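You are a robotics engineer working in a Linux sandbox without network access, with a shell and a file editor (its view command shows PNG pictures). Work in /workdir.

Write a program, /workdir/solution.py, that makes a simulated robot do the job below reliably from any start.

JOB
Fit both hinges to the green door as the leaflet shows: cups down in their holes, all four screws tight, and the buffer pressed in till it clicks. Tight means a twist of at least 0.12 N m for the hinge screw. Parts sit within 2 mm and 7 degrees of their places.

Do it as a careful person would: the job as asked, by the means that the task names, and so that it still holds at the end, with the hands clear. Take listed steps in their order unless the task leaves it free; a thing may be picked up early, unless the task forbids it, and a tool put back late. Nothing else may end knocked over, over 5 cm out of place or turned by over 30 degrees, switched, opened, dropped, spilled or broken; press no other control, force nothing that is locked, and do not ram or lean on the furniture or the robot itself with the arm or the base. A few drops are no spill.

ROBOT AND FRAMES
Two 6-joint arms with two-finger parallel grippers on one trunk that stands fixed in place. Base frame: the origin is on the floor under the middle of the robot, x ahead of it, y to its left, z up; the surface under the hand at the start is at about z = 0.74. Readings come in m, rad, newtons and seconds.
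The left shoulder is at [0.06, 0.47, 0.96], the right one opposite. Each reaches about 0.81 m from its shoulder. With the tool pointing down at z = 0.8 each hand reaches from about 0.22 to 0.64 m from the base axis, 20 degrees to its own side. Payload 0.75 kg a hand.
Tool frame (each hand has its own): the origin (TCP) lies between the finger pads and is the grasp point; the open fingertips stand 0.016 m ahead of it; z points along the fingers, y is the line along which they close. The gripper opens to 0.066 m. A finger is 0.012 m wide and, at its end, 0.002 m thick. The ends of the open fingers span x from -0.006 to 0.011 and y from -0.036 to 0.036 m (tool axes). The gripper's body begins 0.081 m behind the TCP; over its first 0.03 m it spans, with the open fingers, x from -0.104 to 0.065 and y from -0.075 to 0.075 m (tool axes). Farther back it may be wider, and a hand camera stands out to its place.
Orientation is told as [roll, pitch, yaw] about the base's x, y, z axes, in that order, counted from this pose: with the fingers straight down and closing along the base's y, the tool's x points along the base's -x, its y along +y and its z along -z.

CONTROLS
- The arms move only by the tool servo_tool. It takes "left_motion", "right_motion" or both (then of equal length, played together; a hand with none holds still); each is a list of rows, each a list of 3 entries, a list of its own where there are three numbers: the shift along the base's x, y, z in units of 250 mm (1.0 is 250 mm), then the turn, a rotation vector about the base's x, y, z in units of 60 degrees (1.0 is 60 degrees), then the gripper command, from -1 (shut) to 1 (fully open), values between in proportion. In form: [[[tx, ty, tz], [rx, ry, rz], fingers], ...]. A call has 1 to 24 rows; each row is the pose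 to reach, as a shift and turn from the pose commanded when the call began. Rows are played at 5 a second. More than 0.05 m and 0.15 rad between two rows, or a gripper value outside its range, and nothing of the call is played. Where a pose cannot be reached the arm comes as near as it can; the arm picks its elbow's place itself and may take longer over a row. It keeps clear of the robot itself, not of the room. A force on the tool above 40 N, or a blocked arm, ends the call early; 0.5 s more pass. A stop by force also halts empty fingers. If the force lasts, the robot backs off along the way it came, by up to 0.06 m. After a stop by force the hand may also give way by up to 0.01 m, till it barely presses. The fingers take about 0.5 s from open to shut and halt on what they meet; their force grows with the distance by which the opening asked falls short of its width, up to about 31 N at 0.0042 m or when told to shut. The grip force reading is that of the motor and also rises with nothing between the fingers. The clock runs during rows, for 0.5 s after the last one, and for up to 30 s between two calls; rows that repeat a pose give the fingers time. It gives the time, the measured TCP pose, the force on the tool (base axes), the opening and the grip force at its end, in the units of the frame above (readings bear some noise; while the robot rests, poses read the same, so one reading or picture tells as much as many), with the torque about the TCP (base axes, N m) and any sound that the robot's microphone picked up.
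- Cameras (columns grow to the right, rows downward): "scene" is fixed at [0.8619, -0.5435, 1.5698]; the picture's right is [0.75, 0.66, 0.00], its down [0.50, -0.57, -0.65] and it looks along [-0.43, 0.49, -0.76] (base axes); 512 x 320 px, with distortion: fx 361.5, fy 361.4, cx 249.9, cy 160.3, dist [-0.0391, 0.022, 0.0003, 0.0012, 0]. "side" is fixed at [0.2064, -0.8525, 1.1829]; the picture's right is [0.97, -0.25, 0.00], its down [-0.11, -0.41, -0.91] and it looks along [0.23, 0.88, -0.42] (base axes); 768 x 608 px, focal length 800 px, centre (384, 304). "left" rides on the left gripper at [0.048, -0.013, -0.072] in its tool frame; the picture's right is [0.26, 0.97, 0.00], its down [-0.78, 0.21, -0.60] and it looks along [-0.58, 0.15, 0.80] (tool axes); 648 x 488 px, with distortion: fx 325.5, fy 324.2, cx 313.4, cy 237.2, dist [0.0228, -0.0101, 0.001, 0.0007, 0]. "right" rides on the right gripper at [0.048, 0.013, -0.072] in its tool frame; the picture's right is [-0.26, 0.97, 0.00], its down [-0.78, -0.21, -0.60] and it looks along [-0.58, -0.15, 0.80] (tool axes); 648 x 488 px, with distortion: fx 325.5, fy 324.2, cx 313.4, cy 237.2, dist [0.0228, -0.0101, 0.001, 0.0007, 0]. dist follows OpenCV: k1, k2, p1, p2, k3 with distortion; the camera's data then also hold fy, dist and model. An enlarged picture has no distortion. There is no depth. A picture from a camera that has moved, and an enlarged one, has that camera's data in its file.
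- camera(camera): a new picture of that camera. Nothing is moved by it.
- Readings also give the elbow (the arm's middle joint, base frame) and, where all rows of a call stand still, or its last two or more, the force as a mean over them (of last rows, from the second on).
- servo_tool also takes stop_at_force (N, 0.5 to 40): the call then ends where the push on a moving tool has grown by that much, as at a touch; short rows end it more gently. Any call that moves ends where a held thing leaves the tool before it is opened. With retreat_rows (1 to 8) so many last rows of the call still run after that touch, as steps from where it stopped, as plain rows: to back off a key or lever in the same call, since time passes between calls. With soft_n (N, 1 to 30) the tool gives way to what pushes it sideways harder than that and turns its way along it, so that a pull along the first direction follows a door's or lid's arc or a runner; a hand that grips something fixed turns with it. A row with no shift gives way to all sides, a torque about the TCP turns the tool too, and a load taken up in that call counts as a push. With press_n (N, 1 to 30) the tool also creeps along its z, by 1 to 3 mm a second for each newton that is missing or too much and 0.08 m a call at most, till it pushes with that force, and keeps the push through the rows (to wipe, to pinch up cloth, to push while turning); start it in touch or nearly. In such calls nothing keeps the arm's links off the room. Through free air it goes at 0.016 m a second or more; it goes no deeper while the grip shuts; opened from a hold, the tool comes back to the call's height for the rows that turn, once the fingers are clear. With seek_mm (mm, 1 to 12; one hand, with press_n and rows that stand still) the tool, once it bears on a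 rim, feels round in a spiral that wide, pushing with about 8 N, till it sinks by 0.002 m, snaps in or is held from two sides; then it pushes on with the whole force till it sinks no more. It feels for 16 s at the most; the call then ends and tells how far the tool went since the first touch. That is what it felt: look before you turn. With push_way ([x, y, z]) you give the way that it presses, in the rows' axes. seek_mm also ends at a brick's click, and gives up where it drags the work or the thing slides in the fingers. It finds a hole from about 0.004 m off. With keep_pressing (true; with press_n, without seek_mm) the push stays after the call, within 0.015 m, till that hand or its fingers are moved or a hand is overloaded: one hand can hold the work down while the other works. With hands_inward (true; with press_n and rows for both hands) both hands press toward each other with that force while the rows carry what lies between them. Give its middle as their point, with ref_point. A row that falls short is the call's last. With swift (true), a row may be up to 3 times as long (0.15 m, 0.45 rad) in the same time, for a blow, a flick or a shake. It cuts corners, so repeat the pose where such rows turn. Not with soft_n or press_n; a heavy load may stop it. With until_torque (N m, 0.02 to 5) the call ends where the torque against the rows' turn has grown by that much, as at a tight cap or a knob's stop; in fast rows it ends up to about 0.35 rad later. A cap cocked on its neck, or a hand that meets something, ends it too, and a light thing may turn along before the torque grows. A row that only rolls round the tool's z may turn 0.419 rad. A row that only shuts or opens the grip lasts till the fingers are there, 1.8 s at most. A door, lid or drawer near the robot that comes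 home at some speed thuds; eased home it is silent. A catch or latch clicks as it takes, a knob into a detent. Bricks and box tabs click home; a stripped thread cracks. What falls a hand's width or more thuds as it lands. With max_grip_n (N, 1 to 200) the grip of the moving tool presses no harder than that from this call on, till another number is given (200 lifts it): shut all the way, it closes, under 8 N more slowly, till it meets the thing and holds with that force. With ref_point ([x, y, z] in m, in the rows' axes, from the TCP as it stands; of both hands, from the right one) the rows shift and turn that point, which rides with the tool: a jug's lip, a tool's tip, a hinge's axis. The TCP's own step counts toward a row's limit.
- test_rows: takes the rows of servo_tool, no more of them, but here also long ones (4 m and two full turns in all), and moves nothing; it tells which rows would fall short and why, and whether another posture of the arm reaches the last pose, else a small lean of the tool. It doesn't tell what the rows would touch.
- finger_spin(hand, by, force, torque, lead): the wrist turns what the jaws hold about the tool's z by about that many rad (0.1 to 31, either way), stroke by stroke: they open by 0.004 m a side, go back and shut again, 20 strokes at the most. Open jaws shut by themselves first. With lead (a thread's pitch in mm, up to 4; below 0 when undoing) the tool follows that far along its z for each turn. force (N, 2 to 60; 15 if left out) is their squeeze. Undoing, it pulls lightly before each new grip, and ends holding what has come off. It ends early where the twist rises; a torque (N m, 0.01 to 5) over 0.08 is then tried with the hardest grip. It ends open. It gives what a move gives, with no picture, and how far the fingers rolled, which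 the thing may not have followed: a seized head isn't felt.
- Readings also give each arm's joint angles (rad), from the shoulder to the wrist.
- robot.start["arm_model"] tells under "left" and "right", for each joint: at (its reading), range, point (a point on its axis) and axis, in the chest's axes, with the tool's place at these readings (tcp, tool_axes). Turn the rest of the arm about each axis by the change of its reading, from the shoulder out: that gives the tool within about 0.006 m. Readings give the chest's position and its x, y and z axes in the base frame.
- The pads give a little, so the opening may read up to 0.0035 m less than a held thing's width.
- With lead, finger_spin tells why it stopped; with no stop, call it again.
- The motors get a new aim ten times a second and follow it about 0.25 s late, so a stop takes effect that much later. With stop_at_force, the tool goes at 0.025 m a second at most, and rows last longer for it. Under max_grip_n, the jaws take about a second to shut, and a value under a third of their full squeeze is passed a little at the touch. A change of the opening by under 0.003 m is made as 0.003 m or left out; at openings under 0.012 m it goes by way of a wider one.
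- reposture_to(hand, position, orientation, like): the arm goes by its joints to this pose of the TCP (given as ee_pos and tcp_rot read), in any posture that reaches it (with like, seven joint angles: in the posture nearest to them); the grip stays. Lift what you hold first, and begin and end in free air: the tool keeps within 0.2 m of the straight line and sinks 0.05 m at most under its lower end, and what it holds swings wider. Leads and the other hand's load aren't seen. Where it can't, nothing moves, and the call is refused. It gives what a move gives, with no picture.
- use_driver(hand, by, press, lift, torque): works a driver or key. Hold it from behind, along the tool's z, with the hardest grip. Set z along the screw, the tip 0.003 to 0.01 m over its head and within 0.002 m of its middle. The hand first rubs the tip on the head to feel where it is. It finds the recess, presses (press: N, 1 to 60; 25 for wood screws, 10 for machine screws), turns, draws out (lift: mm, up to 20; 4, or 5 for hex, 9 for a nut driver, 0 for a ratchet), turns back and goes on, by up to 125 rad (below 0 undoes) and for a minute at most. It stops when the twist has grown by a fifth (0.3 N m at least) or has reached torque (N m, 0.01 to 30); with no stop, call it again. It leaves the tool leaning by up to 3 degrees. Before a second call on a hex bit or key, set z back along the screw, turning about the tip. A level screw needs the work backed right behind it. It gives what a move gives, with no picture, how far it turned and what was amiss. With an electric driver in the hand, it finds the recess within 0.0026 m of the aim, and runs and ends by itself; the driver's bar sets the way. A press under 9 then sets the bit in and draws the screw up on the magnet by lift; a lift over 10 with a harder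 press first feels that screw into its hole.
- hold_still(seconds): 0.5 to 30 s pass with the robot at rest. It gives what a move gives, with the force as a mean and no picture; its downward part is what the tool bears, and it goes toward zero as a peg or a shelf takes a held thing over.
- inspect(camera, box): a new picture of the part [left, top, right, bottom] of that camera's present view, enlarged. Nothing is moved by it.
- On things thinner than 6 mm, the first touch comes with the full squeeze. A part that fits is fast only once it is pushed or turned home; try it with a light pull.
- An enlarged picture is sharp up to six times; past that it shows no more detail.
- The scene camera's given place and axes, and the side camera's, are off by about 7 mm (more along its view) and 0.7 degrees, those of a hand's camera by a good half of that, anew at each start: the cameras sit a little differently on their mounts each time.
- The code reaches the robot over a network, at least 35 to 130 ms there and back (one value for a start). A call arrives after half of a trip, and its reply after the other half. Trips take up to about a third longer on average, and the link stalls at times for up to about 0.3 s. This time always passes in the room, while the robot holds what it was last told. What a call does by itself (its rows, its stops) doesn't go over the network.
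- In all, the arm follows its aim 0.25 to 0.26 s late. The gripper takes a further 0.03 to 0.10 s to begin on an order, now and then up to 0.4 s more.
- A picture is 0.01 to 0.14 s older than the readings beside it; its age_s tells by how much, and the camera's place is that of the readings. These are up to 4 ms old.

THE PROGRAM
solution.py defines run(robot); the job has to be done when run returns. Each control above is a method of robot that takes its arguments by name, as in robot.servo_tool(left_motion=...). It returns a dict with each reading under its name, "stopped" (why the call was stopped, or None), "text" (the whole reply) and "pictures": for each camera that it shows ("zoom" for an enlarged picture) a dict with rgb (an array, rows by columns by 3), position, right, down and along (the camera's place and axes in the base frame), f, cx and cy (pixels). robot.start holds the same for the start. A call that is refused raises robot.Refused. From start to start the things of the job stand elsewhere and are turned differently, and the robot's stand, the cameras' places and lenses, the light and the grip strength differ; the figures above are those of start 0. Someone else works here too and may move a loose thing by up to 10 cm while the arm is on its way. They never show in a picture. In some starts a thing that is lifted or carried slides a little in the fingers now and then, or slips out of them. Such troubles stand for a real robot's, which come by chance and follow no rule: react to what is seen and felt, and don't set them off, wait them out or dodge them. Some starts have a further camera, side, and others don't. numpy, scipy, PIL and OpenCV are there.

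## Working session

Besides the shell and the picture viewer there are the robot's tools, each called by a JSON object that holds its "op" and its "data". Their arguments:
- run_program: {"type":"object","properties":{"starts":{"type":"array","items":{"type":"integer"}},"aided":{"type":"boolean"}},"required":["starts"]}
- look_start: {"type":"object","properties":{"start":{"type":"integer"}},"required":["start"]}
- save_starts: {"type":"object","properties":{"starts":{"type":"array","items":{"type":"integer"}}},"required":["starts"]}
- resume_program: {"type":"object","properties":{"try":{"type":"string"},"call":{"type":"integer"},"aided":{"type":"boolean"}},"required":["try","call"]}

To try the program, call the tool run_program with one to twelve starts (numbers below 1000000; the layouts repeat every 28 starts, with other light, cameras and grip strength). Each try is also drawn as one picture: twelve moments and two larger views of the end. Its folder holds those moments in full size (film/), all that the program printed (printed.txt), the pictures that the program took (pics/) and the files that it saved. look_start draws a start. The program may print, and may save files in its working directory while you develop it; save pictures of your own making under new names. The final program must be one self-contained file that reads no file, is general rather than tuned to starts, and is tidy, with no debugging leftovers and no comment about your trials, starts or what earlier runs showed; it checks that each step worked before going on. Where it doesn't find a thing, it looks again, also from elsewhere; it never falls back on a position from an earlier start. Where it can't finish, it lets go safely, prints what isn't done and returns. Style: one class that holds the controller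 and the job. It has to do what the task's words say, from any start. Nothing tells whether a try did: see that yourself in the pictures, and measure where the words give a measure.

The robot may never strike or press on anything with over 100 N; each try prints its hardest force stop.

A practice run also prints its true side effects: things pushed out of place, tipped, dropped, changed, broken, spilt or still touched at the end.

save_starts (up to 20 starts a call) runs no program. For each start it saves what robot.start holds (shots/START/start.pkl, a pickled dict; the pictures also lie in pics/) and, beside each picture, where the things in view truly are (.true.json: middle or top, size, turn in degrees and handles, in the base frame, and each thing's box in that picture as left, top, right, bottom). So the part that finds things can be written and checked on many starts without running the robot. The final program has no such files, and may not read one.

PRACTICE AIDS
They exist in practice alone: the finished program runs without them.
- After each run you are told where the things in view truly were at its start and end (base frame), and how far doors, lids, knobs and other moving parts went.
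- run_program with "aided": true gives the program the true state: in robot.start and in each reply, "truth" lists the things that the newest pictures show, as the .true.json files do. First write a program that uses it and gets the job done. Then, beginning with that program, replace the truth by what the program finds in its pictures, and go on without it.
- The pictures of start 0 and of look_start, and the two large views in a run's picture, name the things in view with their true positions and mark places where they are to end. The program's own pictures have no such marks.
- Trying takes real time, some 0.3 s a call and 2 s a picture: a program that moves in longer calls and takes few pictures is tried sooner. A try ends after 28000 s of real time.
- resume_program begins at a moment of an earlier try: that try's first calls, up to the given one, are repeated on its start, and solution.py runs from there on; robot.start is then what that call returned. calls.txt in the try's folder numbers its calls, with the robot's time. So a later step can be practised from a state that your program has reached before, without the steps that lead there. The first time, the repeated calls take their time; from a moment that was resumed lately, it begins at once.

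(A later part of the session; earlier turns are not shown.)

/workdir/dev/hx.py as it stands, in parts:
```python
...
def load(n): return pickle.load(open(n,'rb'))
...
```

```bash
cd /workdir; cat runs/048*/log.txt | cut -c1-400 | tr -s ' '
```

```text
([0.505, 0.1, 0.749], -90.0)
33 0.04 left [ 0.25 -0.11 -0.96] [0.38 0.92 0. ] [455.5 50.5 758. ] [-0.7 -0.7 0. ]
over [ 3.6 -0.9 10.5 -7.8 -6.2 5.3] F [-0.6 1.2 2. 0.03 0.02 0. ] dq [-4. -9. -9. 1. 8. -0.] tau [-0.23 -0.9 -0.18 -0.08 0.2 -0.01]
f [ 1.2 1.4 1.5 4.9 -0.5 7. ] F [-2.4 3.3 23.9 -0.34 0.26 -0.11] dq [ -1. -59. -33. -8. 2. 7.] tau [ -0.2 -13.2 -6.22 -0.22 -0.43 0.01]
p0.01 [ 0.8 1.3 1.4 6.5 3.1 17.1] F [-3. 6.4 25.1 -0.33 0.3 -0.11] dq [-19. -59. -33. -3. 5. -4.] tau [ -1.19 -13.36 -5.64 -0.44 0.13 0.01]
p0.02 [ 0.5 1. 1.5 10.3 -0.3 28.4] F [-0.3 5.2 25.6 -0.22 0.32 -0.04] dq [-34. -61. -30. -9. 4. -5.] tau [ -1.91 -14.04 -6.59 -0.71 -0.25 0.05]
p0.03 [ 0.1 0.8 1.5 14.7 -2.1 38.8] F [-1.9 11.3 26.5 -0.27 0.27 -0.13] dq [-49. -62. -26. -13. 4. -8.] tau [ -3.59 -13.59 -5.05 -1.15 0.83 -0.03]
p0.04 [-0.7 0.7 1.4 21.6 -0.3 51.4] F [-0.1 13.4 25.7 -0.23 0.28 -0.13] dq [-64. -63. -26. -15. 10. -11.] tau [ -5.17 -13. -4.6 -1.58 1.1 -0.05]
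p0.05 [-1.1 0.4 1.4 26.1 -1.8 64.7] F [-1.8 15.6 26.7 -0.22 0.29 -0.13] dq [-79. -65. -21. -19. 11. -11.] tau [ -5.33 -13.04 -3.96 -1.62 1.66 -0.05]
p0.06 [-2.3 -3.5 1.5 30.9 -8. 71.6] F [ 1.3 15.2 26.4 -0.23 0.2 -0.1 ] dq [-87. -62. -26. -28. 14. -9.] tau [ -6.49 -13.39 -4.71 -2.04 1.28 -0.02]
p0.07 [-4.8 -8.3 1.6 30.3 -9.6 78.7] F [ 3.2 13.3 24.7 -0.15 0.2 -0.04] dq [-95. -62. -28. -29. 14. -10.] tau [ -6.58 -12.86 -4.99 -2.1 0.94 0.01]
p0.08 [ -9.3 -16.1 1.1 27.2 -11.9 82.1] F [ 4. 14.5 24.5 -0.21 0.15 0.01] dq [-97. -59. -31. -29. 11. -8.] tau [ -7.41 -12.77 -4.86 -2.29 1.04 0.08]
p0.09 [ -9.8 -16.3 1.2 35.3 -12.4 92.3] F [ 3.2 16.4 26.3 -0.17 0.14 -0.08] dq [-111. -62. -26. -33. 15. -11.] tau [ -7.71 -13.42 -4.73 -2.51 1.44 -0.02]
p0.10 [-29.5 -39.5 1.4 17.8 -18.1 66.4] F [ 4.5 9.6 23.1 -0.21 0.11 0. ] dq [-78. -62. -26. -31. -1. -2.] tau [ -5.62 -12.77 -5.72 -1.93 0.26 0.07]
([0.486, 0.076, 0.749], -90.0)
33 0.04 left [ 0. 0. -1.] [0. 1. 0.] [436.5 125.5 758. ] [-0.7 0.7 0. ]
over [ 1.9 -4.3 10.7 -8. -11.9 2. ] F [0.4 0. 2.1 0.04 0. 0. ] dq [ 5. -10. -10. -2. 6. 8.] tau [-0.14 -1.11 -0.63 -0.07 -0.04 -0. ]
f [-0.6 -2.5 2. -2. -1.6 3.9] F [-0.5 0.9 27.8 -0.45 0.28 -0.06] dq [ 4. -53. -28. 1. 4. 8.] tau [ -0.11 -14.21 -6.95 0.36 0.08 -0.06]
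p0.01 [ -0.3 -1.4 2. -22.9 -23. 4.8] F [ 8.3 -8.2 18.2 -0.41 0.12 0.13] dq [ 3. -44. -45. 2. -17. 7.] tau [ 0.12 -11.67 -9.11 0.48 -2.63 0.14]
p0.02 [ -6.3 5.4 2.1 -22.8 -25.9 6.7] F [ 9.5 -8.4 19. -0.43 0.1 0.15] dq [ 3. -42. -46. -0. -18. 10.] tau [ -0.23 -12.13 -9.73 0.38 -2.88 0.16]
p0.03 [-13.1 12.7 2.1 -20.8 -25. 6.8] F [ 8.8 -8.6 18.1 -0.39 0.13 0.13] dq [ 2. -41. -47. -2. -16. 10.] tau [ 0.11 -11.37 -9.3 0.45 -2.74 0.14]
p0.04 [-20.2 19.9 2. -18.9 -24.8 8.7] F [ 9.4 -8.2 17.4 -0.37 0.05 0.09] dq [ 3. -40. -46. -3. -14. 14.] tau [ -0.19 -10.93 -9.23 0.26 -2.81 0.1 ]
([0.486, 0.076, 0.749], -90.0)
20 0.04 left [ 0. 0. -1.] [0. 1. 0.] [416. 76. 758.] [-1. 0. 0.]
over [ 2.5 0.5 8.4 -3.2 -3.9 -5.1] F [-2. 2.2 0.2 0.03 0. -0.06] dq [-4. -8. -3. -1. 7. -9.] tau [ 0.05 0.44 0.95 -0.05 0.62 -0.06]
f [ 2. 0.6 2.5 -1.9 -1.5 3.9] F [-0.7 1.7 18. -0.29 0.21 -0.12] dq [ -4. -36. -18. 0. 4. 0.] tau [-0.22 -9.37 -4.33 0.15 0.26 -0.12]
p0.01 [ 1.5 1.2 2.4 -13.7 -15.9 16.9] F [ 6.7 -3.9 13.9 -0.28 0.05 0.09] dq [-17. -29. -31. -3. -8. 2.] tau [-1.31 -8.94 -6.43 -0.17 -1.71 0.1 ]
p0.02 [ -3.4 4.2 2.2 -13.7 -21. 28.8] F [ 8.4 -4.2 12. -0.25 0.03 0.09] dq [-26. -27. -32. -8. -11. 6.] tau [-1.87 -8.11 -6.39 -0.39 -1.97 0.1 ]
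p0.03 [ -9.8 6.8 2.5 -11.7 -21.1 34.8] F [ 8.1 -2. 12.8 -0.23 0.08 0.1 ] dq [-35. -26. -35. -10. -8. 5.] tau [-2.53 -8.06 -5.91 -0.59 -1.55 0.11]
p0.04 [-17.4 8.4 2.5 -9.9 -21.2 39.9] F [ 8.2 -2.7 14.2 -0.22 0.08 0.14] dq [-40. -25. -36. -11. -5. 6.] tau [-2.38 -8.79 -6.46 -0.52 -1.65 0.15]
p0.05 [-27.1 9.6 2.6 -7.6 -20.9 39.8] F [ 9.4 -1.2 12.6 -0.21 0.02 0.13] dq [-42. -27. -32. -13. -5. 5.] tau [-3.34 -7.83 -5.92 -0.9 -1.59 0.13]
([0.486, 0.076, 0.749], -90.0)
 41 shut w 0.0
 42 shut w 0.0
33 0 left [ 0.29 -0.29 -0.91] [0.71 0.71 0. ] [486. 26. 758.] [ 0. -1. 0.]
over [ 0.9 -4.2 11.2 -7.2 -9.5 4. ] F [ 0.1 0.4 0.8 0.03 0.04 -0.02] dq [ 6. -9. -10. -9. 7. 15.] tau [-0.2 -0.41 -0.16 -0.05 0.02 -0.02]
f [-1.5 -1.9 1.7 2. -2. -0.3] F [-5.2 5.2 26.4 0.1 0.07 0. ] dq [ 5. -64. -34. -8. -8. 9.] tau [ 0.11 -14.84 -6.64 -0.05 -0.68 -0.01]
p0.01 [-1. -2.8 1.8 18.2 9.3 2. ] F [-12. 13.4 31. 0.27 0.18 -0.04] dq [ -5. -76. -17. -6. 5. -1.] tau [ -0.29 -15.59 -4.65 -0.19 1.23 -0.06]
p0.02 [ 4.1 -9.3 1.9 18.8 7.8 10.7] F [-11.2 13.4 29.2 0.25 0.15 -0.03] dq [-15. -74. -23. -7. 8. -2.] tau [ -0.66 -14.85 -4.5 -0.29 1.23 -0.06]
p0.03 [ 8. -16. 1.5 19. 6.2 16.3] F [-10.5 15.1 29.6 0.27 0.19 -0.05] dq [-22. -74. -23. -7. 5. -4.] tau [ -1.68 -15.13 -4.62 -0.53 1.39 -0.07]
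p0.04 [ 11.8 -22.7 1.6 20. 4.3 20.4] F [-9.4 14.6 29.4 0.3 0.18 -0.07] dq [-30. -76. -21. -8. 3. -8.] tau [ -1.94 -15.41 -5.13 -0.66 1.23 -0.1 ]
([0.486, 0.076, 0.749], -90.0)
```

```bash
cd /workdir
ls shots/25/pics shots/4/pics | head -30; grep -o '"name": "wall unit door"[^}]*' shots/25/pics/*.true.json shots/4/pics/*.true.json | head; grep -n 'def find_door' -A28 src/e_look.py; grep -n 'def move_door' -A14 src/e_look.py; grep -n 'def on_door' -A6 src/e_look.py
```

```text
shots/25/pics:
000_left.json
000_left.png
000_left.true.json
000_right.json
000_right.png
000_right.true.json
000_scene.json
000_scene.png
000_scene.true.json
000_side.json
000_side.png
000_side.true.json

shots/4/pics:
000_left.json
000_left.png
000_left.true.json
000_right.json
000_right.png
000_right.true.json
000_scene.json
000_scene.png
000_scene.true.json
000_side.json
000_side.png
000_side.true.json
427:    def find_door(self):
428-        """Find the door afresh from above."""
429-        for attempt in range(3):
430-            pictures = []
431-            for arm in self.arms:
432-                cost, joints = self.viewpoint(arm, self.door.pose[:3, 3], 0.42, (15, 30, 45), chance=attempt)
433-                if np.isfinite(cost) and not arm.held:
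434-                    self.travel(arm, joints)
435-                    pictures.append(self.picture(arm))
436-            score, pose = stamp(pictures, "green", *face((-0.13, -0.1985, BOARD), (0.13, 0.1985, BOARD)),
437-                                heading(self.door.pose) + np.arange(-45, 46, 3) * DEG)
438-            if score > 0.25:
439-                self.move_door(pose @ shift(0, 0, BOARD))
440-                if all([self.fit_door(picture, self.door.pose[:3, 3], 3.0) for picture in pictures]):
441-                    self.door.lost = False
442-                    return
443-        raise RuntimeError("the door is not found again")
444-
378:    def move_door(self, pose):
379-        """Take note of the door's pose, and carry along what is on it."""
380-        riding = [thing for thing in self.things if not thing.kind.flat and self.on_door(carry(thing.pose, thing.kind.middle))]
381-        for thing in riding:
382-            thing.pose = pose @ inv(self.door.pose) @ thing.pose
383-        self.door.pose = pose
384-
385-    def fit_door(self, picture, point, loose=1.0, screens=()):
386-        """Correct the door's pose near a point, by its own edges and those of the hinges in it."""
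387-        hinges = [thing for thing in self.things if thing.kind is HINGE and thing.seat is not None]
388-        others = [*screens] + [(arm.held.kind, self.tool(arm) @ arm.grip.hold) for arm in self.arms if arm.held]
389-        others += [(thing.kind, thing.pose) for thing in self.things if thing.kind in (SCREW, BUFFER) and thing.seat is not None]
390-        start = shift(0, 0, TABLE + BOARD - self.door.pose[2, 3]) @ self.door.pose
391-        for hinge in hinges:
392-            if norm(hinge.pose[:3, 3] - point) < 0.04:
264:    def on_door(self, point):
265-        return (abs(carry(inv(self.door.pose), point)) < DOOR.corners.max(0) + [0, 0, 1])[:3].all()
266-
267-    def views(self):
268-        return [view for arm in self.arms for view in arm.views]
269-
270-    def find_furniture(self, overview):
```

```bash
cd /workdir; sed -n 1,426p src/e_look.py
```

```text
    # ---- looking

    def snapshot(self, camera, box):
        data = self.call("inspect", camera=camera, box=box.astype(int).tolist())["pictures"]["zoom"]
        pose = shift(data["position"])
        u, _, v = np.linalg.svd(np.array([data["right"], data["down"], data["along"]]).T)
        pose[:3, :3] = u @ v
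        return Record(rgb=np.asarray(data["rgb"]), f=data["f"], centre=np.array([data["cx"], data["cy"]]),
                      pose=pose, blinds=[], cache={})

    def picture(self, arm, point=None, size=None):
        """A picture from a hand's camera, enlarged to a field of some size round a point."""
        rows, columns = arm.lens["rgb"].shape[:2]
        width, middle = columns, np.array([columns, rows]) / 2
        if point is not None:
            x, y, z = carry(inv(self.tool(arm) @ arm.mount @ CAMERA[arm.name]), point)
            if z < 0.02:
                raise RuntimeError("the place to be seen is not before the camera")
            middle = np.array([x, y]) / z * arm.lens["f"] + [arm.lens["cx"], arm.lens["cy"]]
            width = np.clip(arm.lens["f"] * size / z * columns / rows, columns / 6, columns)
        span = np.array([width, width * rows / columns])
        corner = np.clip(middle - span / 2, 0, [columns, rows] - span)
        picture = self.snapshot(arm.name, np.r_[corner, corner + span])
        picture.read = nearest(arm.side, picture.pose @ inv(CAMERA[arm.name]), self.joints(arm) - arm.bias)
        picture.opening, picture.tint = self.width(arm) + (0.002 if arm.held else 0), arm.tint
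        return self.place_picture(arm, picture)

    def overview(self):
        """A picture of the whole table from the fixed camera."""
        picture = self.snapshot("scene", np.r_[0, 0, self.robot.start["pictures"]["scene"]["rgb"].shape[1::-1]])
        picture.tint = table_tint([picture], SIDES.values())
        return picture

    def place_picture(self, arm, picture):
        picture.tool = forward(arm.side, picture.read + arm.bias)
        picture.pose = picture.tool @ arm.mount @ CAMERA[arm.name]
        picture.blinds = finger_solids(picture.tool, picture.opening)
        return picture

    def viewpoint(self, arm, point, distance, tilts, azimuths=circle(12), roll=None, chance=0.0, but=None):
        """Cost and posture of the best view of a point between the open fingertips; the first tilt is the best."""
        looks = np.array([shift(point) @ rz(a) @ ry(-t * DEG) @ DOWN for a in azimuths for t in tilts])
        extra = np.tile(abs(np.subtract(tilts, tilts[0])) / 30, len(azimuths)) + chance * self.rng.random(len(looks))
        lines = spread(looks, np.outer(np.arange(0.012, distance, 0.012), -UP))
        for box in self.obstacles(but, self.unseen):
            extra += 2 * (box_distance(lines, *box).min(1) < 0.002)
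        sight = inv(arm.mount @ CAMERA[arm.name] @ rx(7 * DEG) @ shift(0, 0, distance))
        tools = looks[:, None] @ np.array([rz(angle) @ sight for angle in circle(16)])
        joints, cost = self.postures(arm, tools[:, :, None], hand_balls(OPEN), self.obstacles(), (0.015, 0.04))
        cost += extra[:, None] + (0 if roll is None else 0.5 * abs(joints[:, :, 0, 5] - roll))
        best = np.unravel_index(cost.argmin(), cost.shape)
        return cost[best], joints[best][0]

    def look_from_above(self, point, tilts=(10, 0, 25, 40, 55), closest=0.22, **options):
        """Bring the best placed camera over a point; returns its arm."""
        views = [(*self.viewpoint(arm, point, distance, tilts, **options), arm, extra)
                 for arm in self.arms if not arm.held for distance, extra in ((closest, 0), (closest + 0.08, 0.4), (0.42, 1))]
        cost, joints, arm, _ = min(views, key=lambda view: view[0] + view[3] + 0.5 * view[2].parked)
        if not np.isfinite(cost):
            raise RuntimeError("a place cannot be seen from anywhere")
        self.travel(arm, joints)
        return arm

    def add_view(self, arm, point, distance, tilts, azimuths, roll):
        cost, joints = self.viewpoint(arm, point, distance, tilts, np.multiply(azimuths, DEG * arm.side), roll)
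        if np.isfinite(cost):
            self.travel(arm, joints)
            arm.views.append(self.picture(arm))

    def calibrate(self, passes):
        """Fit the joints' bias, the cameras' mounts and the door's pose to all views of the door."""
        spread_of = np.r_[0.02, 0.008, 0.012, 0.05, 0.03, 0.04, [0.005] * 3, [0.004] * 3]
        slop = np.diag(np.repeat([0.002, 0.0005], 3) ** 2)
        for windows in passes:
            sights = []
            for k, arm in enumerate(self.arms):
                for view in arm.views:
                    fit = track(view, DOOR, self.door.pose, np.repeat([0.04, 0.012], 3), windows, view.pose)
                    if fit.count > 60 and fit.score > 0.35:
                        values, vectors = np.linalg.eigh(fit.information @ inv(np.eye(6) + slop @ fit.information))
                        sights.append((k, view.read, inv(fit.pose) @ view.pose,
                                       (vectors * np.sqrt(np.maximum(values, 0))).T))
            if any(sum(sight[0] == k for sight in sights) < 2 for k in (0, 1)):
                raise RuntimeError("the door's edges are not seen well enough")

            def door(x):
                return shift(x[24:26], TABLE + BOARD) @ rz(x[26])

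            def misses(x):
                rows = []
                for k, read, camera, weights in sights:
                    arm, own = self.arms[k], x[12 * k:12 * k + 12]
                    eye = forward(arm.side, read + own[:6]) @ twist(own[6:]) @ CAMERA[arm.name]
                    miss = weights @ untwist(inv(eye) @ door(x) @ camera)
                    size = miss @ miss / 9 + 1e-9
                    rows.append(miss * np.sqrt(np.log1p(size) / size))
                return np.concatenate(rows + [x[:12] / spread_of, x[12:24] / spread_of])

            guess = np.hstack([np.r_[arm.bias, untwist(arm.mount)] for arm in self.arms]
                              + [self.door.pose[:2, 3], heading(self.door.pose)])
            x = least_squares(misses, guess, x_scale=0.01, ftol=1e-4).x
            self.door.pose = door(x)
            for arm, own in zip(self.arms, (x[:12], x[12:24])):
                arm.bias, arm.mount = own[:6], twist(own[6:])
                for view in arm.views:
                    self.place_picture(arm, view)

    def first_sight(self):
        """From the views taken so far: the table's colour, the door, and a first calibration."""
        for arm in self.arms:
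            arm.tint = table_tint(arm.views, [arm.side])
            for view in arm.views:
                view.tint = arm.tint
        score, pose = stamp(self.views(), "green",
                            *face((-0.13, -0.1985, BOARD), (0.13, 0.1985, BOARD)), circle(72)[:36] - np.pi / 2)
        if score < 0.3:
            raise RuntimeError("the door is not in sight")
        self.door = new(DOOR, pose @ shift(0, 0, BOARD))
        self.calibrate([(50, 35, 20, 10, 5, 3), (16, 8, 4, 2), (5, 3, 1.5)])
        self.table = self.door.pose

    def level(self, points, margin=0.0):
        """Height of the surface under points (x, y), with the door and the blocks taken wider by a margin."""
        height = np.full(np.shape(points)[:-1], TABLE)
        for thing in [self.door, *self.things]:
            if thing.kind.flat:
                local = (points - thing.pose[:2, 3]) @ thing.pose[:2, :2]
                height[(abs(local) < thing.kind.corners.max(0)[:2] + margin).all(-1)] = TABLE + BOARD
                for well in thing.kind.wells:
                    height[norm(local - well[:2], axis=-1) < CUP_RADIUS - margin] -= CUP_DEPTH
        return height

    def gap(self, kind, pose):
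        """How far a pose floats over the surface, or below zero, how far it is sunk into it."""
        points = carry(pose, kind.points)
        least, most = ((points[:, 2] - self.level(points[:, :2], margin)).min() for margin in (0.006, -0.006))
        return np.clip(0, least, most)

    def ground(self, picture, kind, pose):
        """The pose slid along its line of sight until it touches the surface."""
        middle = carry(pose, kind.middle)
        return shift(on_level(picture, project(picture, middle), middle[2] - self.gap(kind, pose)) - middle) @ pose

    def suspects(self, kind, pictures, but=None):
        """Places that look like a thing of this kind and hold nothing known, with their merits."""
        points = np.dstack([PLAN, self.level(PLAN) + kind.size / 7])
        tall = [planes for thing in self.things if thing.kind is LEAFLET for planes in solids(LEAFLET, thing.pose)]
        pixels = [project(picture, points) for picture in pictures]
        seen = [sample(unhindered(picture), at) * ~hidden(points.reshape(-1, 3), picture.pose[:3, 3], tall).reshape(at.shape[:2])
                for picture, at in zip(pictures, pixels)]
        merit = sum(weight * sample(salience(picture, "orange" if kind is DRIVER else kind.look, kind.size), at)
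                    for picture, at, weight in zip(pictures, pixels, seen)) / (sum(seen) + 0.3)
        around = np.ones((int(kind.size / CELL / 3) * 2 + 5,) * 2)
        peaks = (merit > 0.05) & (merit == cv2.dilate(merit, around)) & self.on_table(points)
        points, merit = points[peaks], merit[peaks]
        for thing in self.things:
            if thing is not but and not thing.kind.flat:
                for pose, half in thing.kind.boxes:
                    merit *= box_distance(points, thing.pose @ pose, half) > 0.008
        return [(merit[i], points[i]) for i in np.argsort(-merit) if merit[i] > 0]

    def on_table(self, points):
        x, y, _ = np.moveaxis(carry(inv(self.table), points), -1, 0)
        return (x > -0.2) & (x < 0.45) & (abs(y) < 0.59)

    def follow_edges(self, picture, thing, kind, pose, doubt, windows):
        """Track a thing in a picture, with regard to what may stand before it."""
        others = [(other.kind, other.pose) for other in [self.door, *self.things] if other is not thing
                  and other.kind.size > 0.05 and not other.lost and norm(other.pose[:2, 3] - pose[:2, 3]) < 0.3]
        fit = track(picture, kind, pose, doubt, windows, others=others)
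        if thing.kind is DRIVER:
            fit.score *= is_orange(picture, fit.pose)
        return fit

    def best_fit(self, picture, thing, poses, loose=1.0):
        """The best fit to a picture from some first guesses, as a score and a pose.

        A usual way of resting is preferred, and a pose that floats or sinks counts for less.
        """
        kind = thing.kind
        windows = np.array([3, 2, 1.3, 0.8, 0.6]) * kind.reach

        def fits(poses, tilt, height):
            doubt = np.r_[tilt, tilt, 0.15, 0.005, 0.005, height] * loose
            return [self.follow_edges(picture, thing, kind if loose > 1 else shaded(kind), pose, doubt, windows) for pose in poses]

        def merit(fit):
            return fit.score * min(fit.share / (0.35 if loose > 1 else 0.1), 1) - min(25 * max(abs(self.gap(kind, fit.pose)) - 0.002, 0), 0.3)

        def rested(poses):
            return [self.ground(picture, kind, pose) for pose in (at_rest(kind, pose) for pose in poses) if pose is not None]

        free = sorted(fits(poses, 0.05, 0.003), key=merit)[-3:]
        seated = fits(rested(poses + [fit.pose for fit in free]), 0.003, 0.0007)
        for _ in range(3 * (kind is HINGE and loose > 1)):
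            best = max(free, key=merit).pose
            pivot = shift(best[:3, 3])
            free += fits([self.ground(picture, kind, pivot @ rz(a) @ ry(0.13) @ rz(-a) @ inv(pivot) @ best)
                          for a in circle(6)], 0.05, 0.002)
        return max([(merit(fit), fit.pose) for fit in seated] + [(merit(fit) - 0.08, fit.pose) for fit in free],
                   key=lambda result: result[0])

    def refine(self, picture, thing):
        """Correct a thing's pose from a picture; returns whether it is about where it was thought to be."""
        kind, pivot = thing.kind, shift(carry(thing.pose, thing.kind.middle))
        thing.score, pose = self.best_fit(picture, thing, [thing.pose])
        if thing.score < kind.least + 0.15:
            poses = [pivot @ rz(angle * DEG) @ inv(pivot) @ thing.pose for angle in both_ways(0, 8, 16)[1:]]
            thing.score, pose = max((thing.score, pose), self.best_fit(picture, thing, sweep(picture, kind, poses, 0.01, 3)),
                                    key=lambda fit: fit[0])
        if thing.score > kind.least:
            thing.pose = pose
        return thing.score > kind.least

    def examine(self, arm, thing, point, picture=None):
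        """Look closely round a point for a thing, resting in a usual way or leaning on something."""
        kind, (score, pose) = thing.kind, (0, None)
        reach = 0.012 + kind.size / 4
        picture = picture or self.picture(arm, point, kind.size + 2 * reach)
        known = [carry(other.pose, kind.middle) for other in self.things if other.kind is kind and other is not thing]
        for group in (kind.rests, kind.leanings, kind.rests):
            poses = [resting(kind, rz(angle) @ attitude, *point[:2], self.level(point[:2], -kind.size / 9))
                     for attitude in group for angle in circle(36)]
            poses = [pose for pose in (sweep(picture, kind, poses, reach, 12) if poses and score < 0.6 else ())
                     if all(norm(carry(pose, kind.middle) - middle) > kind.size / 3 for middle in known)]
            if poses:
                score, pose = max((score, pose), self.best_fit(picture, thing, poses, 2.0), key=lambda fit: fit[0])
            if score > 0.3:
                point = carry(pose, kind.middle)
        thing.score = score
        if score > kind.least:
            thing.pose = pose
        return score > kind.least

    def confirm(self, thing, sure=0.55):
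        """Take a second look, from another side, at a thing that fitted only fairly."""
        middle = carry(thing.pose, thing.kind.middle)
        thing.lost = not self.on_table(middle) or thing.score < sure and not (
            self.examine(self.look_from_above(middle, (25, 10, 40), chance=1.0, but=thing), thing, middle)
            and norm(carry(thing.pose, thing.kind.middle) - middle) < 0.008)
        return not thing.lost

    def find(self, kind, count):
        """Find so many things of a kind, looking closely at the likeliest places in the views so far."""
        refuted = []
        for attempt in range(12 + 2 * count):
            if sum(thing.kind is kind for thing in self.things) == count:
                return
            suspects = [(merit * (0.3 if self.on_door(point) else 1), point) for merit, point in
                        self.suspects(kind, self.views())
                        if all(norm(point - other) > 0.02 for other in refuted)]
            if not suspects or attempt > count + 3 and attempt % 2:
                place = carry(self.door.pose, self.rng.uniform([-0.15, -0.5, -BOARD], [0.25, 0.5, -BOARD]))
                arm = self.look_from_above(place, chance=1.0)
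                arm.views.append(self.picture(arm))
                continue
            point, thing = max(suspects, key=lambda suspect: suspect[0])[1], new(kind, None)
            if self.examine(self.look_from_above(point), thing, point) and self.confirm(thing):
                self.things.append(thing)
            else:
                refuted.append(point)
        raise RuntimeError(f"a {kind.name} is not found")

    def on_door(self, point):
        return (abs(carry(inv(self.door.pose), point)) < DOOR.corners.max(0) + [0, 0, 1])[:3].all()

    def views(self):
        return [view for arm in self.arms for view in arm.views]

    def find_furniture(self, overview):
        """Add the leaflet, the blocks and the driver to the known things."""
        views = self.views()
        behind = PLAN[..., 0] > self.door.pose[0, 3] + 0.13
        for kind, points, headings, allowed in (
                (LEAFLET, face((0, -0.204, 0), (0.148, 0.204, 0.267), 0.03), np.arange(-30, 31, 5) * DEG, behind),
                (HINGE_BLOCK, face((-0.1, -0.055, BOARD), (0.1, 0.055, BOARD)), circle(48)[:24], True),
                (SCREW_BLOCK, face((-0.07, -0.045, BOARD), (0.07, 0.045, BOARD)), circle(48)[:24], True)):
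            score, pose = stamp(views, kind.look, *points, headings, allowed)
            if score > 0.2:
                self.things.append(new(kind, pose))
        self.block, self.driver = new(TOOL_BLOCK, None), new(DRIVER, None)
        self.spot_driver(views + [overview])
        self.things += [self.block, self.driver]

    def spot_driver(self, views):
        """Place the tool block by the orange handle and the yellow one that stand in it."""
        score, at = stamp(views, "orange", HANDLE + 0.006 * UP, HANDLE[:0], [0], against=0.3)
        near = abs(norm(PLAN - at[:2, 3], axis=2) - 0.084) < 0.02
        dx, dy = (at - stamp(views, "yellow", HANDLE * [0.5, 0.5, 0.8] + 0.015 * UP, HANDLE[:0], [0], near, 0.3)[1])[:2, 3]
        if score < 0.06:
            raise RuntimeError("the electric driver is not in sight")
        self.block.pose = self.driver.pose = at @ shift(0, 0, 0.006) @ rz(np.arctan2(-dx, dy))

    def align_furniture(self):
        """Fit the leaflet and the flat blocks to their edges in all views."""
        for thing in self.things:
            if thing.kind.flat or thing.kind is LEAFLET:
                for window, doubt in ((16, 0.004), (6, 0.0015)):
                    for view in self.views():
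                        fit = track(view, thing.kind, thing.pose, [1e-5, 1e-5, 4 * doubt, doubt, doubt, 1e-5], [window, window / 2])
                        if fit.count > 25 and fit.score > 0.4:
                            thing.pose = fit.pose

    def find_driver(self, views):
        """See the driver closely as it stands in its block, beginning with some wide views."""
        for attempt in range(5):
            if views:
                self.spot_driver(views)
            middle = carry(self.driver.pose, DRIVER.middle)
            arm = self.look_from_above(middle, (45, 55, 35), chance=attempt, but=self.driver, closest=0.3)
            picture = self.picture(arm, middle - 0.03 * UP, 0.3)
            poses = sweep(picture, DRIVER, rolled(self.driver.pose, range(-32, 33, 8)), 0.025, 6)
            fits = [track(picture, DRIVER, pose, [0.02, 0.02, 0.15, 0.01, 0.01, 0.002], (5, 3, 2, 1),
                          others=[(TOOL_BLOCK, pose)]) for pose in poses]
            fit = max(fits, key=lambda fit: fit.score * is_orange(picture, fit.pose))
            self.driver.score = fit.score
            if fit.score * is_orange(picture, fit.pose) > DRIVER.least and fit.share > 0.4:
                self.driver.pose, self.driver.lost = fit.pose, False
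                return self.find_block(picture, shift(fit.pose[:2, 3], TABLE + 0.006) @ rz(heading(fit.pose)))
            views = views + [self.picture(arm), self.overview()]
        raise RuntimeError("the electric driver is not seen well enough")

    def find_block(self, picture, pose):
        """Turn the tool block about the driver to where its edges fit best."""
        fits = [track(picture, BLOCK_ALONE, guess, [1e-4, 1e-4, 0.1, 0.002, 0.002, 0.001], (6, 4, 2, 1), pose, [(DRIVER, pose)])
                for guess in rolled(pose, range(-30, 31, 6))]
        fit = max(fits, key=lambda fit: fit.score)
        self.block.pose, self.block.score = fit.pose if fit.score > 0.3 else pose, fit.score

    def survey(self):
        """Look the table over, calibrate both arms on the door, and find all the parts."""
        self.unseen, self.things = unseen(0.26), []
        for arm in self.arms:
            arm.views, arm.bias, arm.mount = [], np.zeros(6), np.eye(4)
            self.park(arm)
        overview = self.overview()
        for arm in self.arms:
            for x, y, azimuth, tilt, roll in SURVEY:
                self.add_view(arm, [x, y * arm.side, TABLE], 0.42, [tilt], [azimuth], roll)
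        self.first_sight()
        self.find_furniture(overview)
        self.unseen = unseen(0.09)
        for arm in self.arms[::-1]:
            for x, y, tilt, roll in CLOSER:
                self.add_view(arm, carry(self.door.pose, [x, y * arm.side, 0]), 0.3, [tilt, tilt - 10, tilt + 10], range(-90, 1, 15), roll)
        self.calibrate([(16, 8, 4, 2), (5, 3, 1.5)])
        self.align_furniture()
        self.find_driver(self.views() + [overview])
        self.find(HINGE, 2)
        self.unseen = None
        self.find(SCREW, 4)
        self.find(BUFFER, 1)
        self.surveyed = self.driver.fast = True
        for arm in self.arms:
            arm.views = []

    def find_again(self, thing):
        """Search ever wider round the place where a thing was last known to be."""
        thing.lost = True
        if thing is self.driver and thing.pose[2, 2] > 0.9 and thing.pose[2, 3] < TABLE + 0.012:
            return self.find_driver([])
        known, last, refuted = thing.pose, carry(thing.pose, thing.kind.middle), []
        last[2] = self.level(last[:2]) + thing.kind.size / 7
        for attempt in range(8):
            place = last + np.r_[self.rng.normal(0, 0.03 * attempt, 2), 0]
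            arm = self.look_from_above(place, chance=attempt / 2, but=thing)
            if attempt == 0 and self.examine(arm, thing, place) and self.confirm(thing):
                return
            suspects = [(merit - norm(point - last), point) for merit, point in self.suspects(thing.kind, [self.picture(arm)], thing)
                        if sum(norm(point - other) < 0.02 for other in refuted) < 2]
            for _, point in sorted(suspects, key=lambda suspect: -suspect[0])[:3]:
                if self.examine(arm, thing, point) and self.confirm(thing, 0.7):
                    return
                refuted.append(point)
            thing.pose = known
        raise RuntimeError(f"a {thing.kind.name} is not found again")

    def move_door(self, pose):
        """Take note of the door's pose, and carry along what is on it."""
        riding = [thing for thing in self.things if not thing.kind.flat and self.on_door(carry(thing.pose, thing.kind.middle))]
        for thing in riding:
            thing.pose = pose @ inv(self.door.pose) @ thing.pose
        self.door.pose = pose

    def fit_door(self, picture, point, loose=1.0, screens=()):
        """Correct the door's pose near a point, by its own edges and those of the hinges in it."""
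        hinges = [thing for thing in self.things if thing.kind is HINGE and thing.seat is not None]
        others = [*screens] + [(arm.held.kind, self.tool(arm) @ arm.grip.hold) for arm in self.arms if arm.held]
        others += [(thing.kind, thing.pose) for thing in self.things if thing.kind in (SCREW, BUFFER) and thing.seat is not None]
        start = shift(0, 0, TABLE + BOARD - self.door.pose[2, 3]) @ self.door.pose
        for hinge in hinges:
            if norm(hinge.pose[:3, 3] - point) < 0.04:
                return self.fit_flange(picture, hinge, start, loose, others)
        whole = shape("door", "any", DOOR.parts + [carry(hinge.seat, part) for hinge in hinges for part in HINGE.parts],
                      DOOR.marks + [(carry(hinge.seat, line), up) for hinge in hinges for line, up in HINGE.marks],
                      MM, flat=True)
        fit = track(picture, whole, start, np.r_[1e-4, 1e-4, 0.012 * loose, 0.004 * loose, 0.004 * loose, 0.0008],
                    np.array([5, 3.5, 2, 1.2, 0.7]) * [loose, loose, loose ** 0.5, 1, 1], shift(point), others)
        self.door.score = fit.score if fit.count > 50 else 0
        if self.door.score > 0.4:
            self.move_door(shift(fit.pose[:3, 3]) @ rz(heading(fit.pose)))
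        return self.door.score > 0.4

    def fit_flange(self, picture, hinge, door, loose, others):
        """Correct the door's pose by a close view of a hinge, which may have turned in its hole."""
        def best(poses, windows, margin=0.0):
            fits = [track(picture, FLANGE, pose, [0.003, 0.003, 0.04, 0.002, 0.002, 0.0007], windows, pose,
                          others + [(DOOR, door @ shift(0, 0, -0.002))]) for pose in poses]
            return max(fits, key=lambda fit: fit.score + margin * (fit is fits[0]))

        guess = door @ hinge.seat
        fit = best([guess] + [guess @ shift(carry(rz(angle), [far, 0, 0])) for far in np.arange(0.003, 0.0031 + 0.004 * loose, 0.004)
                              for angle in circle(round(2000 * far))], (2.5, 1.5, 1, 0.7), 0.04)
        for step in (3, 1.5):
            fit = best(rolled(fit.pose, np.multiply(step, both_ways(0, 1, 2, 3, 4)[1:3 + 3 * int(step)])), (1.5, 1, 0.7), 0.04)
        self.door.score = fit.score if fit.count > 50 else 0
        if self.door.score < 0.45:
            return False
        cup, door = shift(hinge.seat[:3, 3]), shift((fit.pose - guess)[:3, 3]) @ door
        edge = track(picture, EDGE, door, [1e-4, 1e-4, 0.015, 0.001, 0.001, 1e-4], (2, 1.2, 0.7), fit.pose,
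                     others + [(HINGE, fit.pose), (RIM, fit.pose)])
        self.move_door(shift(fit.pose[:3, 3]) @ rz(heading(edge.pose if edge.score > 0.6 else door)) @ inv(cup))
        hinge.seat = cup @ rz(heading(inv(self.door.pose) @ fit.pose))
        hinge.pose = self.door.pose @ hinge.seat
        return True
```

```bash
cd /workdir; python3 - <<'E'
import json,glob
for s in (4,25,8):
    seen={}
    for f in glob.glob(f'shots/{s}/pics/*.true.json'):
        for t in json.load(open(f))['things']: seen[(t['name'],tuple(t['centre']))]=t
    print(s,[(k[0][:14],k[1][:2]) for k in seen])
E
```

```text
4 [('concealed hing', (0.515, 0.451)), ('concealed hing', (0.767, 0.273)), ('hinge screw', (0.576, -0.331)), ('hinge screw', (0.345, -0.121)), ('hinge screw', (0.404, -0.451)), ('hinge screw', (0.359, -0.063)), ('door buffer', (0.448, -0.362)), ('screw block', (0.445, -0.3)), ('cross screwdri', (0.659, -0.391)), ('electric cross', (0.693, -0.315)), ('way bar (green', (0.689, -0.313)), ('electric cross', (0.694, -0.315)), ('tool block', (0.676, -0.354)), ('hinge block', (0.515, 0.31))]
25 [('concealed hing', (0.627, 0.333)), ('concealed hing', (0.697, 0.192)), ('hinge screw', (0.601, -0.469)), ('hinge screw', (0.643, -0.358)), ('hinge screw', (0.542, -0.542)), ('hinge screw', (0.586, -0.418)), ('door buffer', (0.399, -0.331)), ('screw block', (0.495, -0.4)), ('electric cross', (0.76, -0.362))]
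8 [('concealed hing', (0.474, 0.224)), ('concealed hing', (0.647, 0.386)), ('hinge screw', (0.448, -0.109)), ('hinge screw', (0.494, -0.429)), ('hinge screw', (0.425, -0.01)), ('hinge screw', (0.581, -0.467)), ('door buffer', (0.633, -0.388)), ('screw block', (0.545, -0.35)), ('wall unit door', (0.605, -0.05))]
```

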